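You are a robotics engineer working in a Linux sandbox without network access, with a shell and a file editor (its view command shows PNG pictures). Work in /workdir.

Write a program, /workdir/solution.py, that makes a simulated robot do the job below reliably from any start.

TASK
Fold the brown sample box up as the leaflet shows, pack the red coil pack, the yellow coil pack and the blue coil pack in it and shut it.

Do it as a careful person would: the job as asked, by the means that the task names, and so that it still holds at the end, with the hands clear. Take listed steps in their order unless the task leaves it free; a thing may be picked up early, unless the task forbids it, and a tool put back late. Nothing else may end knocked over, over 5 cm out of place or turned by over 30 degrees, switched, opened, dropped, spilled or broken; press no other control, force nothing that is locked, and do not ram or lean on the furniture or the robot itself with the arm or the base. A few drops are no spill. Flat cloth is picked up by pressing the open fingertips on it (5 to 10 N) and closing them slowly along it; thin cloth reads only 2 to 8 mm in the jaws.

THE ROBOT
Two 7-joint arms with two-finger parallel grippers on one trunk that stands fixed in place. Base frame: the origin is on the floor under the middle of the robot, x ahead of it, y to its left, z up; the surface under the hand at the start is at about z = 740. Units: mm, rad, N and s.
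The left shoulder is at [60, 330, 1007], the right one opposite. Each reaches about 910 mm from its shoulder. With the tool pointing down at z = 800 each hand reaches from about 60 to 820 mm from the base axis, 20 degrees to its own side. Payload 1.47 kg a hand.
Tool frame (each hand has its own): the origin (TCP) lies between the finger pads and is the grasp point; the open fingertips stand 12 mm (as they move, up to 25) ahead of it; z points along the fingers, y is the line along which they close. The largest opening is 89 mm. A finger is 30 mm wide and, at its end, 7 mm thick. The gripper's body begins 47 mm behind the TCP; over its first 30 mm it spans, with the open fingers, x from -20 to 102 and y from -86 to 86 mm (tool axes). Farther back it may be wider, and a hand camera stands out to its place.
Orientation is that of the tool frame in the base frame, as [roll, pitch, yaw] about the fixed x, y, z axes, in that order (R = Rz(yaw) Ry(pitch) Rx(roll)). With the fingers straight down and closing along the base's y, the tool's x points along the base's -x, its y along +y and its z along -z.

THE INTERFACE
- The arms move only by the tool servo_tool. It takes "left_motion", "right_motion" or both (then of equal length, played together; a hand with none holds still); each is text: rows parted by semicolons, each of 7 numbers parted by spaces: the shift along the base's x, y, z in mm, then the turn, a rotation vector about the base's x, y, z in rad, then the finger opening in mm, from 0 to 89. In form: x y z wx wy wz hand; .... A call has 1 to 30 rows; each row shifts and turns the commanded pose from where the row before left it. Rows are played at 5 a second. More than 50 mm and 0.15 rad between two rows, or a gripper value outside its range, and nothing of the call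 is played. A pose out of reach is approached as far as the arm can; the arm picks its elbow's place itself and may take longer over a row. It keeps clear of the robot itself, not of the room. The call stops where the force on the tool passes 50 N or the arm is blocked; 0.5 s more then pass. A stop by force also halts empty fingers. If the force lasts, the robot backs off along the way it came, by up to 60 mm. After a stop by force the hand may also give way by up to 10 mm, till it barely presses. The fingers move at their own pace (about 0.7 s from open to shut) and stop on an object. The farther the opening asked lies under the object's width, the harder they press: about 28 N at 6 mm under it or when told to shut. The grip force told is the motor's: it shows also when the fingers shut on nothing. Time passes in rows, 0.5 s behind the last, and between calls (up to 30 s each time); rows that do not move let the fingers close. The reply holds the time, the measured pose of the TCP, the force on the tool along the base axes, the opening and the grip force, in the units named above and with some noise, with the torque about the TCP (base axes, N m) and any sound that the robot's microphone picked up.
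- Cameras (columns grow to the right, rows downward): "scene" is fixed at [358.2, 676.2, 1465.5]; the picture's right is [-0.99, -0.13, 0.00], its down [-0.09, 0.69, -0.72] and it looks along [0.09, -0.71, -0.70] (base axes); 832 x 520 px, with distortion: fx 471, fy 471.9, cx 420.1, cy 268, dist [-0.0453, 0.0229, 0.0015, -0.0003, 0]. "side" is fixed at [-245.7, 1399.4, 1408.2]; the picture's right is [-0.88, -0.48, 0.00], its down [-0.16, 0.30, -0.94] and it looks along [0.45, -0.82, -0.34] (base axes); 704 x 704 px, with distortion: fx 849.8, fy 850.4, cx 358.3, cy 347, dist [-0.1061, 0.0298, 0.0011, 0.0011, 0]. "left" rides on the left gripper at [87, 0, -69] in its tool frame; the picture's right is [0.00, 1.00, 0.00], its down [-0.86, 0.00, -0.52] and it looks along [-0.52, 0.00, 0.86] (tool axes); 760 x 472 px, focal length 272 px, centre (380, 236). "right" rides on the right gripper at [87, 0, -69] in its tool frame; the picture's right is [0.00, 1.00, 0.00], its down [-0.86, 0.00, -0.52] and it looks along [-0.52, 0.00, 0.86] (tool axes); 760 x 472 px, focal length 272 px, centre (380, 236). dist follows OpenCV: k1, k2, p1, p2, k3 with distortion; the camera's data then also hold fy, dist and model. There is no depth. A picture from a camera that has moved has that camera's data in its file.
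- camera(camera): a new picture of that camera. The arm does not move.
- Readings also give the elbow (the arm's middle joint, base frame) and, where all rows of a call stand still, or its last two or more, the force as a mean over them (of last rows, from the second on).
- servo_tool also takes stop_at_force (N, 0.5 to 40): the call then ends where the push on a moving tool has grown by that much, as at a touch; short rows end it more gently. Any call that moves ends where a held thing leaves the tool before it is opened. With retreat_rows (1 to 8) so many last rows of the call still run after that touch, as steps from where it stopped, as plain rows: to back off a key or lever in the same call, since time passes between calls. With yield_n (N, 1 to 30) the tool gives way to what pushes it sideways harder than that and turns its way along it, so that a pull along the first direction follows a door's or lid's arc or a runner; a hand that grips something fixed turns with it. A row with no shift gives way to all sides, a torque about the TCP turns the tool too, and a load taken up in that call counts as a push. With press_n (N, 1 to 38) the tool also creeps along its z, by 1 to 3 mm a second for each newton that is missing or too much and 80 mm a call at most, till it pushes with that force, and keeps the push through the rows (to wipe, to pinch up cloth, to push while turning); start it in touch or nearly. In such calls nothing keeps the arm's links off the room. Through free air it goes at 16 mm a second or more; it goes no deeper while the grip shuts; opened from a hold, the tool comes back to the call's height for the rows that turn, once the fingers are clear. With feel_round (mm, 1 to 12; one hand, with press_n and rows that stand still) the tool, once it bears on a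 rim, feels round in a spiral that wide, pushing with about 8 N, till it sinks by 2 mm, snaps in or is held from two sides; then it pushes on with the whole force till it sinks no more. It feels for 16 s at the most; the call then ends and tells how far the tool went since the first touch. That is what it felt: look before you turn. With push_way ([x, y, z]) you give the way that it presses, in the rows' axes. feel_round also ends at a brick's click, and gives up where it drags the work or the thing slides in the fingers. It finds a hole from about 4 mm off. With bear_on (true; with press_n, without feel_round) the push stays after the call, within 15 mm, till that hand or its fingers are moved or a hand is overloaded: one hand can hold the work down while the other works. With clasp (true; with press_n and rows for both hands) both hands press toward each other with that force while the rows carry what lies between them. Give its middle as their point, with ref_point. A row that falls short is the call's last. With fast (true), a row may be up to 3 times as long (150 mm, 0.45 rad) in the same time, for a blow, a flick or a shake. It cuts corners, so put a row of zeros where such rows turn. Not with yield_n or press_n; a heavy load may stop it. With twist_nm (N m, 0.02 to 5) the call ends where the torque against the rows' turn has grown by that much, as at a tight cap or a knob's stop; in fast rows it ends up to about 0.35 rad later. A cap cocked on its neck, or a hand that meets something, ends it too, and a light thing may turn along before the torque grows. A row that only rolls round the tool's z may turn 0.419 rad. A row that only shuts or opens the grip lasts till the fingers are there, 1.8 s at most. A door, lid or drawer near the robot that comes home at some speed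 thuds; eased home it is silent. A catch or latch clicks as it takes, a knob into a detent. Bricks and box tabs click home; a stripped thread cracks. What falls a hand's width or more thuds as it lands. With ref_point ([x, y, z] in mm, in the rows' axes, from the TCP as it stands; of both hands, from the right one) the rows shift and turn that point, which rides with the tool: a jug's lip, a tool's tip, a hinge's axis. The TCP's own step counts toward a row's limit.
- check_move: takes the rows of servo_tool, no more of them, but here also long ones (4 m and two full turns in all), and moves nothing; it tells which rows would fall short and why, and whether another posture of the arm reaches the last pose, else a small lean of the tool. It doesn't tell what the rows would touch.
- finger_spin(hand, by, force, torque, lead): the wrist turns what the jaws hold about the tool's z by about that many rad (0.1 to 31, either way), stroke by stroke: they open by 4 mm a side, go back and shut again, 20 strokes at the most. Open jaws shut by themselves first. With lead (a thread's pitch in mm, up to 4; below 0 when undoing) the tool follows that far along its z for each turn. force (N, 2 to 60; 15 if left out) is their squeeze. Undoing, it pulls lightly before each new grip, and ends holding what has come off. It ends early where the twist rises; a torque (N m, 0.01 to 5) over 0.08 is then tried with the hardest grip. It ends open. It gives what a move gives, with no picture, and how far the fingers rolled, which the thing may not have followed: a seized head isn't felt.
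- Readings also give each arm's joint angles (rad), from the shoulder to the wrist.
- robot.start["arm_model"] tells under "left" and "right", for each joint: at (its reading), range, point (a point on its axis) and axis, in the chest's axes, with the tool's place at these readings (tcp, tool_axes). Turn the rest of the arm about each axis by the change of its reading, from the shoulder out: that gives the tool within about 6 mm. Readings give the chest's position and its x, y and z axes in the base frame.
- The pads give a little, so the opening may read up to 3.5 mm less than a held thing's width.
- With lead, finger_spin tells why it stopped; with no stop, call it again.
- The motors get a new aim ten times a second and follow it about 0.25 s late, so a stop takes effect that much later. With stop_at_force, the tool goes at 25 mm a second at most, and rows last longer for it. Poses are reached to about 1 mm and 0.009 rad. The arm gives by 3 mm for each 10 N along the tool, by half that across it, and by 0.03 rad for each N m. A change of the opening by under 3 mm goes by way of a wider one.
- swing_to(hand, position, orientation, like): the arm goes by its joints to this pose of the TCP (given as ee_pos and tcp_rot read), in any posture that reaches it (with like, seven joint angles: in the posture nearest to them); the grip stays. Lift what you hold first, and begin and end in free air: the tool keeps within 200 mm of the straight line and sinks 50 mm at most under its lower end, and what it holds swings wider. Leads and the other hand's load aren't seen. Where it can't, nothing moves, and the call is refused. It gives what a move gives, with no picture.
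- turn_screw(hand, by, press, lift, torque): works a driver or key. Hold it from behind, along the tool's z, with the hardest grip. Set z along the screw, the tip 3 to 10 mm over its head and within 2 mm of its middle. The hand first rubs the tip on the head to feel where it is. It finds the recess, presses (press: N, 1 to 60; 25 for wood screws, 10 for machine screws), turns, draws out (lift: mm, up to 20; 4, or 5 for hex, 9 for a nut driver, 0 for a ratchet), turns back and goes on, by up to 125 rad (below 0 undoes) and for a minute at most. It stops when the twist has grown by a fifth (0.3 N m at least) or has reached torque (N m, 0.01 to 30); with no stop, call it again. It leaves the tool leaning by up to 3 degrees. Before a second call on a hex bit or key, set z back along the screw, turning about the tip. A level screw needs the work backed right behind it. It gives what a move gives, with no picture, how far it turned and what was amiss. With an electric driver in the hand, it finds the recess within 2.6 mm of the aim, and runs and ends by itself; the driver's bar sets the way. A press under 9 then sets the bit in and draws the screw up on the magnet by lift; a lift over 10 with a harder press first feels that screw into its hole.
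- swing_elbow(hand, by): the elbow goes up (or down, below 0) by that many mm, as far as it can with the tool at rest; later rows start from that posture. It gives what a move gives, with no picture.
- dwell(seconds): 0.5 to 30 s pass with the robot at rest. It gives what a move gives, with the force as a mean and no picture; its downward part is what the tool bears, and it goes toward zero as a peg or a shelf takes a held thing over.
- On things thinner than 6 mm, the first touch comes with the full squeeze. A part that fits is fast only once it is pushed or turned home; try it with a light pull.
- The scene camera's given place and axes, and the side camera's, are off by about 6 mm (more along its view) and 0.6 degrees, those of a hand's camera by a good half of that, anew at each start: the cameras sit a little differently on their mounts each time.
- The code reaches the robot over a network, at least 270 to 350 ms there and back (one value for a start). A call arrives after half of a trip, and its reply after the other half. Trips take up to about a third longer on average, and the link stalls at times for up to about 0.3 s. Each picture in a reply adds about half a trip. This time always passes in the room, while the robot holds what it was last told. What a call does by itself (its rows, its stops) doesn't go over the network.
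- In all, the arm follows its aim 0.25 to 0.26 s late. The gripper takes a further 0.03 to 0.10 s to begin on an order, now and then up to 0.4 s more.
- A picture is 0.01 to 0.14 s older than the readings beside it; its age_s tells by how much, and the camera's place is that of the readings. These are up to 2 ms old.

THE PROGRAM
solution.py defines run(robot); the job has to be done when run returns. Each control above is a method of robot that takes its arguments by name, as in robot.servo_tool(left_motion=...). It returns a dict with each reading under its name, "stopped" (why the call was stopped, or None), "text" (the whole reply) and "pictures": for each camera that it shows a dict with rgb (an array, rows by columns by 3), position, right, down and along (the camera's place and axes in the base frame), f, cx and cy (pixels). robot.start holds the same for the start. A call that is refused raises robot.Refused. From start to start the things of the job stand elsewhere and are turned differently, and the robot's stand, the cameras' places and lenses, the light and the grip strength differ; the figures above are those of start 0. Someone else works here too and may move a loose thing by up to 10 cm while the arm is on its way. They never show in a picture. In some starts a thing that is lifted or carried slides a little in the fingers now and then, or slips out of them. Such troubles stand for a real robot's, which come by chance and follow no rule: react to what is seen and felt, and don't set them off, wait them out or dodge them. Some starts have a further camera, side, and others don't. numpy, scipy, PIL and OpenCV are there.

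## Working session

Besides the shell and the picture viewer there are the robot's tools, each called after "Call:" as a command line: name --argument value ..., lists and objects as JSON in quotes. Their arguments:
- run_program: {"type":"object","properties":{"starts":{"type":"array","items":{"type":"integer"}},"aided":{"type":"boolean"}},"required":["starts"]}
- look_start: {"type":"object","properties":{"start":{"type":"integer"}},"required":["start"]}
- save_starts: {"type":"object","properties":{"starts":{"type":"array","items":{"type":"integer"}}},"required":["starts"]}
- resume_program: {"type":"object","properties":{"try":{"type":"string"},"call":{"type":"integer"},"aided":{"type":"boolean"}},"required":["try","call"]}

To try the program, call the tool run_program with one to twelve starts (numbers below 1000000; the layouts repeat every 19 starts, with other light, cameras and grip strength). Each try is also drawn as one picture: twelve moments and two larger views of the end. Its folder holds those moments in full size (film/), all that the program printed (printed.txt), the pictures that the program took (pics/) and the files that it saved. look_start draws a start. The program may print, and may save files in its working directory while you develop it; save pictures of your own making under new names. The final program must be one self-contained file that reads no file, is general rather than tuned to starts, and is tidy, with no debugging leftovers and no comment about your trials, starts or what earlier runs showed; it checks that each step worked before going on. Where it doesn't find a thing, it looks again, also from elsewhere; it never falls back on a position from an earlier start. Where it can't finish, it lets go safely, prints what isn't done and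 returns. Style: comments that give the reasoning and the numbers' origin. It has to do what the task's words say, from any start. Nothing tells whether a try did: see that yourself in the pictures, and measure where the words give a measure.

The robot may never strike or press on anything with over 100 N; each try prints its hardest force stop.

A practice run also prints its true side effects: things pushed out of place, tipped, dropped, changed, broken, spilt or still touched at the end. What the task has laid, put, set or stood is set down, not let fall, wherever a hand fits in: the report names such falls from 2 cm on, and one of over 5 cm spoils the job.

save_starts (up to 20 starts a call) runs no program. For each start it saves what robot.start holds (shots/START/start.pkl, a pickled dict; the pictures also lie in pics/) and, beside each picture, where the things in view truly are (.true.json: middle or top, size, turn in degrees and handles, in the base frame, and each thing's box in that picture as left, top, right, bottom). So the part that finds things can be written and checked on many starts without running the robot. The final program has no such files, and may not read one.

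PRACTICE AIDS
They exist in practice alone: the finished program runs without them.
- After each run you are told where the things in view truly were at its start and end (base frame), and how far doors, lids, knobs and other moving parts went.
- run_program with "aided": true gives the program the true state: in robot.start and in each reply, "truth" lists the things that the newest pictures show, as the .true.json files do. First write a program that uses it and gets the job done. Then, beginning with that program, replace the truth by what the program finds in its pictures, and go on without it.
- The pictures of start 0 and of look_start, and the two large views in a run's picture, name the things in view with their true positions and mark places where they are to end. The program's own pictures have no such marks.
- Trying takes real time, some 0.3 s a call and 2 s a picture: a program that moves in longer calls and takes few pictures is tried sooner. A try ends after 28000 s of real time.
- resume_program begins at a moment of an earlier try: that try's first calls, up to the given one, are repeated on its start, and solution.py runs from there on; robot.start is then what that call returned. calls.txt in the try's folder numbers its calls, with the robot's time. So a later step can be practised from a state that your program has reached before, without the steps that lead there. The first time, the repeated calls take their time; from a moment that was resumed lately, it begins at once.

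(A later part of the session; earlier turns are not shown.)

```bash
cd /workdir && grep -n "^  1[3-6][0-9] " runs/034_start52/log.txt | cut -c1-130 | sed -n 1,40p; sed -n 178,183p runs/034_start52/calls.txt; ls runs/034_start52/film; for s in 52 56 51; do echo $s; python3 - <<E
import re
for l in open('/workdir/runs/034_start$s/log.txt'):
    for m in re.finditer(r'([lr])\([^)]*\) F\([^)]*\) o\S+ J\[(.*?)\]',l):
        J=[float(x) for x in m[2].split()]
        if abs(J[2])>58 or J[3]>172: print(' ',l.split()[0],l.split()[2],re.sub(r'F\(.*?\) ','',m[0]))
E
done | awk 'NR%2==0 || length<5' | head -90
```

```text
115:  131 t270 pluck:977 r(1.2,-152.8,93.0) F(-0.3,-0.2,0.2) o89 J[33 4 10 134 2 40 40] |  
116:  132 t271 pluck:978 r(-0.6,-152.7,15.0) F(-0.4,0.3,0.4) o89 J[33 15 10 137 -1 27 42] |  
117:  133 t273 pluck:978 r(0.1,-151.4,14.3) F(-0.2,-0.4,0.7) o89 J[33 15 9 137 -1 26 43] |  
118:  134 t275 pluck:979 r(0.5,-151.4,2.5) F(0.0,1.2,1.3) o89 J[34 17 9 136 -1 25 43] |  
119:  135 t277 pluck:984 r(0.6,-144.9,2.2) F(-0.4,-4.5,4.7) o89 J[34 18 9 135 -2 25 44] |  
120:  136 t279 rise:973 r(0.7,-142.4,10.3) F(-0.9,-5.8,1.8) o89 J[34 17 9 135 -1 27 44] |  
121:  137 t283 rise:973 r(0.5,-99.5,68.2) F(-0.8,-2.7,0.1) o89 J[36 13 11 128 -1 37 47] |  
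122:  138 t286 pluck:990 r(0.5,-160.1,69.0) F(0.0,0.1,0.2) o89 J[32 6 10 137 2 35 39] |  
123:  139 t288 inspect:773 r(-0.5,-131.3,149.3) F(1.1,0.8,0.4) o89 J[34 2 12 127 -1 51 46] |  
125:  141 t290 fold_front_wall:1089 r(1.3,-157.7,92.3) F(-0.1,-0.2,-0.2) o89 J[32 4 11 135 3 39 40] |  
126:  142 t292 fold_front_wall:1090 r(1.6,-156.7,9.3) F(-0.5,-0.4,-0.4) o89 J[32 16 10 137 -1 25 42] |  
127:  143 t293 fold_front_wall:1090 r(-0.2,-158.2,10.5) F(-0.2,-0.7,-0.5) o89 J[32 15 10 138 -1 25 42] |  
128:  144 t295 fold_front_wall:1090 r(0.2,-157.4,9.7) F(0.1,0.1,0.1) o89 J[32 16 10 138 -1 25 42] |  
129:  145 t300 fold_front_wall:1091 r(-1.2,-48.3,87.7) F(-1.4,-2.1,1.9) o89 J[39 17 13 118 -3 43 53] |  
130:  146 t305 fold_front_wall:1093 l(1.4,59.2,9.4) F(-4.2,1.6,30.2) o0 J[13 2 0 155 64 31 45] r(-1.0,-48.4,87.7) F(-0.3,-2.2,2.6)
131:  147 t308 fold_front_wall:1094 r(-1.8,-156.9,111.9) F(-0.1,-0.9,0.3) o89 J[32 1 11 135 3 42 40] |  
132:  148 t309 inspect:773 r(-2.5,-129.0,150.1) F(0.1,-0.2,0.3) o89 J[34 2 13 126 -0 52 46] |  
134:  150 t312 crease_wall_top:1128 r(1.0,-164.8,119.4) F(0.3,-0.0,0.3) o50 J[32 -0 11 132 0 48 41] |  
135:  151 t313 crease_wall_top:1129 r(1.6,-163.3,53.3) F(-0.3,0.8,-0.6) o50 J[32 8 11 136 -2 36 43] |  
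136:  152 t315 crease_wall_top:1129 r(-0.1,-164.8,54.5) F(0.3,-0.4,-0.2) o50 J[32 8 11 136 -2 37 43] |  
137:  153 t316 crease_wall_top:1129 r(0.5,-166.1,56.2) F(-0.3,-0.2,0.6) o50 J[32 7 11 136 -3 37 44] |  
138:  154 t320 crease_wall_top:1130 r(0.1,-69.2,92.4) F(-0.4,-2.5,1.3) o50 J[38 15 14 118 -5 48 54] |  
139:  155 t322 crease_wall_top:1132 r(-0.8,-40.8,84.1) F(-0.4,-1.2,2.3) o50 J[40 19 14 113 -7 48 57] |  
140:  156 t324 crease_wall_top:1132 r(-0.5,-25.5,57.0) F(-2.3,0.5,3.7) o50 J[41 24 14 111 -8 46 59] |  
141:  157 t326 crease_wall_top:1132 r(-0.4,-26.7,45.3) F(-2.4,0.3,3.6) o50 J[41 25 13 112 -9 44 59] |  
142:  158 t327 crease_wall_top:1132 r(-0.1,-32.8,37.7) F(-1.7,-0.4,4.3) o51 J[41 25 13 114 -9 42 59] |  
143:  159 t333 crease_wall_top:1135 l(1.1,58.6,9.4) F(-3.2,1.4,33.5) o0 J[13 2 0 155 64 31 45] r(0.0,-32.9,37.4) F(-0.8,0.2,3.0) o
144:  160 t337 crease_wall_top:1136 r(-0.4,-122.1,91.7) F(0.7,0.7,-0.5) o88 J[34 9 13 128 -3 43 48] |  
145:  161 t339 turn_inner_wall_down:1147 r(-0.3,-134.8,103.8) F(-0.5,0.5,0.1) o88 J[21 1 12 145 83 36 -38] |  
146:  162 t340 turn_inner_wall_down:1148 r(-0.0,-108.2,58.2) F(-0.0,-1.1,0.0) o88 J[23 11 14 141 92 32 -48] |  
147:  163 t342 turn_inner_wall_down:1148 r(0.3,-108.8,57.8) F(0.0,0.7,0.1) o88 J[23 11 14 141 92 32 -48] |  
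148:  164 t343 turn_inner_wall_down:1148 r(-0.3,-109.0,57.1) F(0.0,0.0,-0.6) o88 J[23 11 14 141 93 32 -48] |  
149:  165 t346 turn_inner_wall_down:1149 r(-0.7,-62.8,72.5) F(0.4,-2.0,-1.1) o88 J[27 13 17 136 92 28 -42] |  
150:  166 t348 turn_inner_wall_down:1150 r(-0.4,-76.5,59.2) F(-1.2,-1.6,0.6) o50 J[25 12 16 138 92 30 -45] |  
151:  167 t350 turn_inner_wall_down:1155 r(0.0,-75.9,54.5) F(0.6,-1.3,0.4) o49 J[31 12 16 137 69 21 -19] |  
152:  168 t351 turn_inner_wall_down:1155 r(0.6,-73.7,48.5) F(0.3,0.5,1.7) o47 J[37 13 10 136 45 20 5] |  
153:  169 t353 turn_inner_wall_down:1155 r(-0.5,-72.8,40.3) F(-0.4,-0.3,2.3) o45 J[45 15 4 133 27 23 24] |  
178 367.2 s servo_tool
179 368.4 s servo_tool
180 370.3 s servo_tool
181 371.8 s servo_tool
182 373.8 s servo_tool
183 375.5 s servo_tool
00_0s.png
01_45s.png
02_89s.png
03_131s.png
04_193s.png
05_279s.png
06_423s.png
07_576s.png
08_755s.png
09_859s.png
10_982s.png
11_1045s.png
52
  252 fold_ears:1064 l(-151.0,125.8,91.1) o0 J[-2 -67 33 177 33 69 89]
  254 fold_ears:1065 l(-150.5,126.5,13.6) o0 J[61 -56 -64 181 -65 56 152]
  256 fold_ears:1067 l(-77.1,66.3,13.0) o50 J[97 -36 -80 162 -59 43 160]
  258 inspect:773 l(-0.2,107.6,149.1) o41 J[85 -48 -60 145 -43 70 142]
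  268 pinch_wall:863 l(-1.2,-85.4,60.6) o40 J[142 -49 -94 131 -58 62 83]
  270 pinch_wall:863 l(0.2,-88.6,59.6) o40 J[143 -49 -94 131 -58 62 83]
  272 pinch_wall:866 l(0.6,-88.7,17.0) o10 J[147 -50 -102 131 -63 58 85]
  274 fold_back_wall:1194 l(1.3,115.1,181.6) o10 J[62 -98 -105 144 -13 62 -4]
  276 release_wall:871 l(0.9,-22.3,140.3) o40 J[89 -58 -82 157 -26 29 30]
  293 pluck:977 l(81.6,270.3,91.8) o89 J[97 -8 -106 136 -11 45 88]
  295 pluck:978 l(81.6,269.9,13.5) o89 J[114 -24 -125 136 -34 37 105]
  297 pluck:979 l(82.1,271.6,2.5) o89 J[116 -26 -128 136 -37 36 106]
  299 rise:973 l(73.9,273.7,13.2) o89 J[112 -23 -124 138 -34 36 105]
  301 pluck:990 l(83.2,268.6,28.1) o89 J[112 -23 -122 135 -32 41 103]
  304 overbend:1011 l(86.9,269.8,92.8) o89 J[66 12 -76 135 15 46 69]
  309 overbend:1019 l(38.6,270.2,16.7) o40 J[64 11 -72 149 22 29 63]
  311 inspect:773 l(1.2,300.0,131.5) o40 J[109 31 -128 148 29 57 50]
  315 pluck:977 l(-81.1,269.9,89.3) o89 J[126 46 -135 169 42 52 43]
  317 pluck:978 l(-82.0,269.9,14.2) o89 J[120 22 -123 172 49 25 40]
  319 pluck:984 l(-77.3,269.7,2.2) o89 J[115 16 -118 171 47 20 42]
  321 rise:973 l(-61.9,270.2,32.1) o89 J[116 25 -121 168 45 32 43]
  323 inspect:773 l(-2.0,302.0,128.6) o89 J[108 30 -127 149 30 54 48]
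  326 overbend:1012 l(-87.0,269.4,4.8) o89 J[118 19 -120 173 50 22 39]
  328 overbend:1012 l(-86.4,269.9,6.1) o89 J[119 20 -121 173 52 22 38]
  330 overbend:1019 l(-36.8,269.2,16.7) o41 J[107 19 -112 162 37 31 50]
  332 inspect:773 l(1.5,300.0,130.9) o40 J[109 31 -128 148 30 56 48]
  336 pluck:977 l(-0.4,309.9,92.7) o89 J[118 15 -138 151 19 43 -35]
  338 pluck:978 l(-0.1,312.8,14.5) o89 J[110 -4 -131 154 -1 25 -21]
  340 pluck:979 l(1.2,311.9,2.8) o89 J[115 -7 -137 154 -5 22 -17]
  342 rise:973 l(1.8,304.9,12.6) o89 J[114 -3 -134 155 0 23 -20]
  344 pluck:990 l(-0.3,313.4,28.3) o89 J[111 -0 -132 153 7 29 -28]
  347 overbend:1011 l(0.4,317.1,92.1) o89 J[114 16 -134 151 19 43 -36]
  349 overbend:1012 l(0.0,315.4,5.6) o89 J[110 -7 -133 154 -6 23 -17]
  351 overbend:1018 l(0.9,280.2,27.7) o41 J[114 8 -125 156 13 28 -23]
  353 overbend:1020 l(0.3,311.7,27.5) o40 J[109 5 -127 155 9 28 -26]
  356 fold_wings_and_flap:1239 l(-1.0,398.3,240.2) o40 J[110 22 -146 129 13 70 -43]
  363 approach:781 l(1.6,24.8,210.3) o40 J[134 36 -136 144 60 82 -30]
  367 pinch_wall:863 l(-0.6,-19.8,154.6) o40 J[136 33 -125 148 69 71 -31]
  369 pinch_wall:864 l(-1.8,-41.5,122.0) o40 J[134 29 -116 149 74 64 -32]
  371 lay_tray_down:1249 l(-0.5,-87.1,20.1) o9 J[117 46 -77 132 60 54 -0]
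  373 release_wall:872 l(-2.7,-86.4,109.7) o40 J[128 43 -94 130 49 64 5]
  377 travel:877 l(-2.8,98.1,300.5) o40 J[136 43 -138 126 27 89 -11]
56
  225 fold_ears:1064 l(-152.6,128.0,89.5) o0 J[4 -61 24 178 23 63 96]
  227 fold_ears:1065 l(-150.3,126.3,13.8) o0 J[58 -49 -60 180 -60 49 149]
  229 fold_ears:1067 l(-77.9,65.9,15.9) o50 J[92 -27 -74 163 -49 36 153]
  231 inspect:773 l(-0.2,109.5,148.1) o40 J[80 -41 -59 145 -38 66 137]
  240 pinch_wall:863 l(-1.2,-87.1,62.2) o40 J[143 -40 -98 131 -51 56 77]
  242 pinch_wall:863 l(0.1,-89.9,59.0) o40 J[145 -40 -99 130 -51 56 78]
  244 pinch_wall:866 l(-0.1,-89.7,17.5) o9 J[150 -42 -107 130 -56 52 81]
  246 fold_back_wall:1194 l(-0.5,113.3,181.1) o9 J[62 -99 -105 144 -15 61 -2]
  248 release_wall:871 l(-0.4,-24.2,140.7) o40 J[89 -58 -82 155 -28 29 33]
  265 pluck:977 l(82.0,269.1,91.4) o89 J[97 -12 -106 134 -17 47 93]
  267 pluck:978 l(82.4,269.9,14.3) o89 J[113 -26 -125 135 -36 39 106]
  269 pluck:984 l(76.7,270.2,3.1) o89 J[114 -26 -127 136 -38 37 108]
  271 rise:973 l(61.7,270.9,31.9) o89 J[103 -19 -116 141 -30 36 102]
  273 inspect:773 l(2.9,300.0,130.6) o89 J[43 -32 -59 147 -34 56 100]
  276 overbend:1012 l(87.5,268.0,4.1) o89 J[115 -28 -127 134 -38 38 108]
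  278 overbend:1012 l(86.2,270.6,5.6) o89 J[115 -28 -127 134 -38 38 108]
  280 overbend:1019 l(36.8,271.4,17.2) o40 J[94 -12 -109 149 -24 29 96]
  287 pluck:978 l(-82.5,269.3,13.3) o89 J[34 -25 -66 171 -52 27 109]
  289 pluck:978 l(-81.8,270.7,14.3) o89 J[33 -25 -66 171 -53 27 109]
  291 pluck:984 l(-77.4,271.0,2.4) o90 J[39 -18 -71 170 -50 21 107]
  293 rise:973 l(-62.2,271.3,32.1) o90 J[36 -27 -63 167 -47 32 107]
  298 overbend:1012 l(-88.3,269.2,3.6) o89 J[34 -20 -67 172 -52 22 108]
  300 overbend:1012 l(-86.6,270.7,5.9) o89 J[33 -21 -67 171 -52 23 108]
  302 overbend:1019 l(-37.3,270.5,17.1) o40 J[49 -19 -70 161 -36 31 102]
  306 inspect:773 l(39.6,377.9,149.4) o40 J[61 -47 -76 131 -48 72 12]
  309 pluck:978 l(1.6,311.2,17.3) o89 J[69 -46 -96 148 -64 50 25]
  311 pluck:978 l(-0.3,310.9,13.9) o89 J[70 -46 -97 148 -64 50 25]
  313 pluck:984 l(-0.1,306.0,2.0) o89 J[72 -46 -100 148 -67 48 27]
  315 rise:973 l(-0.0,291.9,31.4) o89 J[68 -45 -91 150 -62 50 28]
  317 inspect:773 l(39.6,378.8,148.7) o89 J[61 -45 -78 132 -48 69 11]
  320 overbend:1012 l(0.3,316.6,5.7) o89 J[71 -45 -100 147 -65 48 25]
  322 overbend:1012 l(0.0,316.4,5.3) o89 J[71 -45 -100 147 -65 48 24]
  324 overbend:1019 l(0.3,280.8,27.8) o41 J[69 -41 -88 151 -60 50 30]
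  326 inspect:773 l(38.8,301.5,149.0) o40 J[63 -43 -70 136 -44 69 20]
  335 approach:781 l(0.9,23.1,212.3) o40 J[73 -51 -60 149 -11 48 27]
  339 pinch_wall:863 l(0.2,-18.4,156.3) o40 J[84 -44 -69 153 -10 33 26]
  341 pinch_wall:864 l(-0.3,-41.6,122.9) o40 J[94 -39 -76 154 -8 25 25]
  343 lay_tray_down:1249 l(-0.7,-87.7,21.3) o10 J[168 -21 -129 134 -28 36 62]
  345 release_wall:872 l(-0.6,-87.0,109.7) o40 J[142 -8 -100 131 -11 48 50]
  349 travel:877 l(0.7,95.6,300.7) o40 J[147 35 -143 125 20 85 -3]
51
  1 survey:799 r(30.1,-194.0,252.5) o89 J[-74 -9 113 106 8 70 75]
  5 survey:799 l(-76.4,187.4,110.2) o88 J[51 -28 -62 149 -33 51 -76]
  8 survey:799 l(-97.6,284.3,110.2) o88 J[34 -15 -59 144 -17 46 -13]
  11 survey:799 r(-10.9,-137.0,158.8) o89 J[-89 -18 135 110 15 58 39]
  17 survey:799 r(-11.0,-136.8,218.4) o89 J[-93 -13 139 104 9 66 -47]
```

View /workdir/runs/034_start52/film.png

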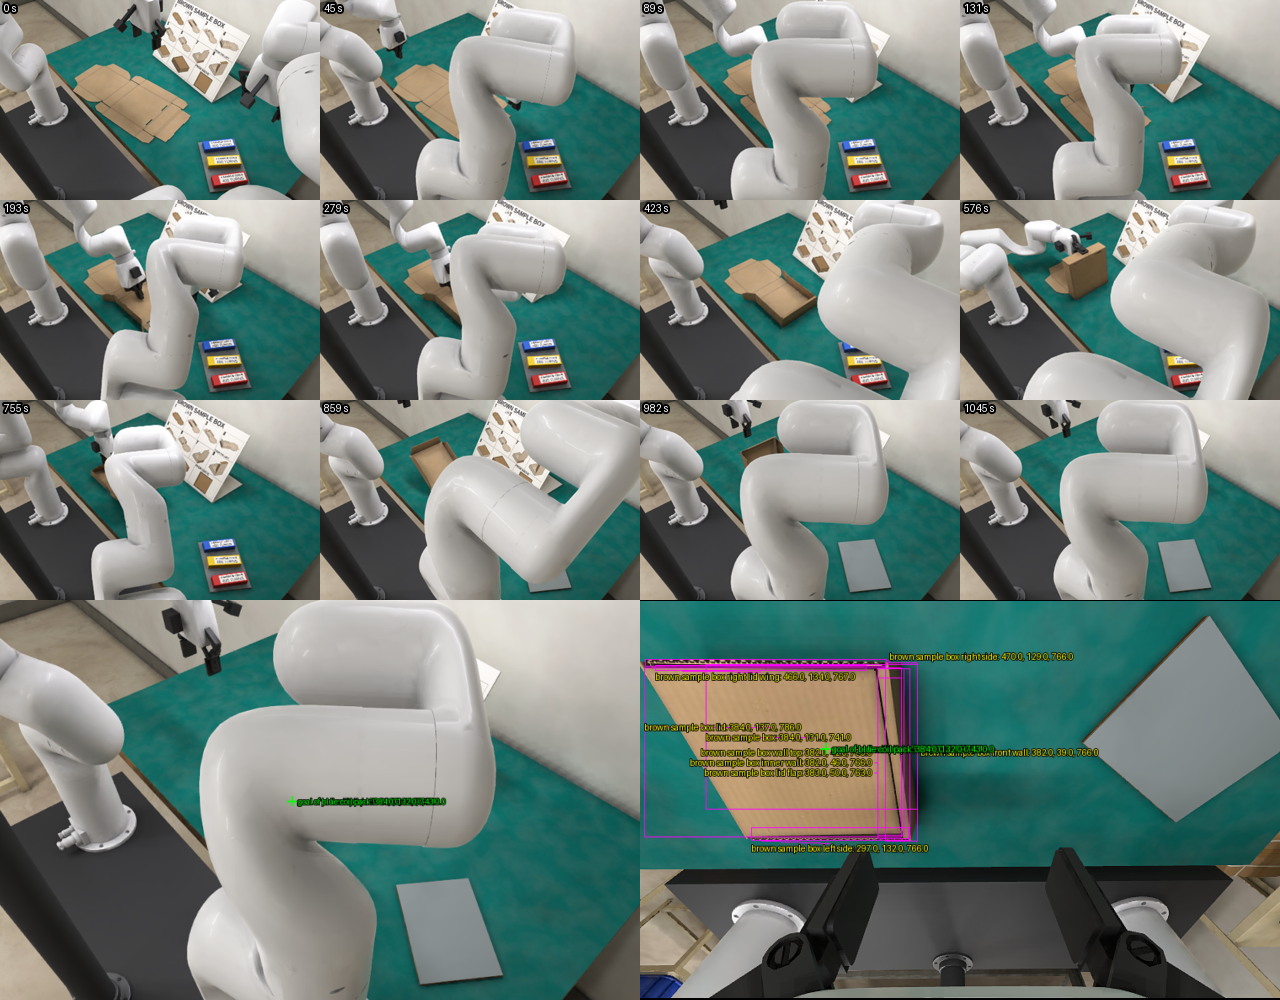

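```bash
cd /workdir && cat > dev/jumps.py <<'E'
import re,glob,sys,numpy as np
for d in sorted(glob.glob('/workdir/runs/'+sys.argv[1]+'*')):
    out=[];last=None;P={}
    for l in open(d+'/log.txt'):
        m=re.match(r'LOOK (\d+) t\d+ \w+ \((\S+) (\S+) (\S+)\)',l)
        if m:
            p=np.array([float(m[i]) for i in (2,3,4)])
            if last is not None and np.abs((p-last)*(1,1,3)).max()>9: out.append('box@%s%s'%(m[1],np.round(p-last)))
            last=p
        m=re.match(r'PACK (\d+) right (\w+) \((\S+) (\S+) (\S+)\).* m(\S+)',l)
        if m: P.setdefault(m[2],[]).append('%s,%s/%s'%(m[3],m[4],m[6]))
    print(d.split('/')[-1],*out,'|',*['%s %s'%(k[0],' '.join(v)) for k,v in P.items()])
E
python3 dev/jumps.py 034; python3 dev/jumps.py 03[01]; python3 dev/jumps.py 02[6-9]; grep -h SURVEY runs/034*/log.txt | sed -e 's/\] \[.*workable/] /' | cut -c1-40,200-; grep -h "workable" runs/034*/log.txt | sed 's/.*workable//'
```

```text
034_start44 box@36[-4. 18. 14.] | r 523,-280/8.6 523,-278/1.0 467,137/1.3 y 476,-231/11.6 477,-230/1.3 423,138/1.0 b 432,-183/8.7 432,-182/1.2 375,137/2.4
034_start47 box@37[-11.   1. -14.] box@248[ -1. -13.  -0.] | r 561,-97/3.9 560,-101/0.8 510,156/1.7 y 599,-151/4.0 598,-155/0.8 462,159/1.6 b 638,-205/1.4 639,-207/0.4 415,161/1.6
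034_start51 box@36[-30. -47.  13.] | r 455,-176/2.7 455,-177/0.8 464,158/1.3 y 517,-149/2.6 516,-151/0.7 418,159/0.9 b 578,-123/2.3 577,-125/0.7 372,162/2.1
034_start52 box@37[16. -3. -9.] | r 353,-322/2.7 353,-323/1.2 428,133/1.7 y 392,-268/3.4 392,-269/1.5 382,134/1.4 b 430,-212/1.7 429,-215/0.5 335,134/1.9
034_start54 box@38[  3. -70.  31.] box@244[ -0. -13.  -1.] | r 518,-125/11.1 517,-117/1.1 470,162/1.5 y 494,-188/10.4 494,-179/1.3 423,159/1.4 b 471,-238/9.7 470,-240/0.7 380,161/2.1
034_start56 box@37[12. 45. 18.] | r 346,-220/8.2 346,-224/1.0 442,141/1.9 y 368,-285/4.8 367,-287/0.7 396,142/1.4 b 387,-346/1.1 391,-347/0.4 346,138/1.7
030_start12 box@37[  7. 271. -11.] box@279[  0. -72.  -0.] | r 446,-306/1.7 446,-303/0.8 417,208/1.4 y 382,-304/8.7 381,-301/1.3 371,210/1.3 b 312,-300/1.5 314,-298/0.8 323,213/2.0
030_start26 box@36[-62.  62.  12.] | r 601,-361/1.7 599,-360/1.1 435,124/1.7 y 606,-295/1.9 605,-294/1.0 388,126/1.2 b 611,-228/1.5 610,-228/0.9 340,121/1.9
030_start5 box@38[-20. -32. -31.] box@427[ -1. -50.  -1.] | r 479,-190/2.1 482,-189/0.9 508,153/1.6 y 443,-146/9.1 438,-139/0.9 461,152/1.4 b 413,-93/12.4 399,-86/0.5 413,152/2.2
030_start9 box@37[-18.  -5. -15.] |
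031_start11 box@36[-74. -65. -33.] box@248[ -1. -27.  -1.] | r 403,-134/5.7 402,-131/1.3 468,152/2.0 y 467,-176/11.3 456,-170/1.5 421,152/1.6 b 509,-210/1.9 511,-207/0.9 376,152/2.1
031_start16 box@38[  2. -70.  30.] box@237[ -2. -13.  -1.] | r 518,-118/2.1 517,-118/1.0 469,160/1.2 y 494,-184/8.6 494,-180/1.2 422,157/1.3 b 471,-243/1.5 470,-241/0.9 371,121/28.3 380,120/13.9 384,121/6.9 383,122/6.8 383,121/6.9 383,121/6.9 368,121/28.5 381,120/14.3 384,122/6.8 383,121/7.0 384,121/7.1 383,122/7.1 368,121/28.3 380,120/13.9 384,122/6.7 383,121/6.8 383,121/6.9 383,122/6.7
031_start24 box@37[-18. -31. -31.] box@235[ -2. -50.  -0.] | r 479,-190/2.3 481,-188/0.8 503,158/1.4 y 441,-139/9.4 439,-139/0.8 456,155/1.1 b 406,-78/15.6 400,-86/0.2 408,155/1.6
031_start9 box@35[-17.   3. -15.] box@238[ -1. -18.  -0.] | r 562,-98/2.3 561,-100/0.7 509,163/1.2 y 600,-152/2.2 599,-154/0.6 479,120/5.8 479,120/5.8 479,119/5.8 479,119/5.8 479,119/5.9 479,119/5.8 479,119/5.3 479,119/5.4 478,118/5.5 479,118/5.7 479,119/5.5 479,118/5.6 479,118/5.3 479,118/5.4 478,118/5.5 478,118/5.2 478,118/5.4 479,118/5.4
SURVEY [418.5 110.6 -14.1]  [ 0.37 -0.05
SURVEY [466.9 164.3  14.5]  [ 0.28 -0.17
SURVEY [438.2 200.2 -13. ]  [ 0.06 -0.2 
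SURVEY [355.6 130.4   9.6]  [-0.26 -0.16
SURVEY [411.4 237.5 -30. ]  [-0.23 -0.15
SURVEY [370.8  83.5 -18.5]  [-0.35 -0.41
 False [414. 128.   0.]
 False [456. 168.   0.]
 False [408. 152.   0.]
 False [372. 128.   0.]
 False [414. 168.   0.]
 False [384. 128.   0.]Traceback (most recent call last):
  File "/workdir/dev/jumps.py", line 4, in <module>
    for l in open(d+'/log.txt'):
             ~~~~^^^^^^^^^^^^^^
FileNotFoundError: [Errno 2] No such file or directory: '/workdir/runs/026_start0/log.txt'
```

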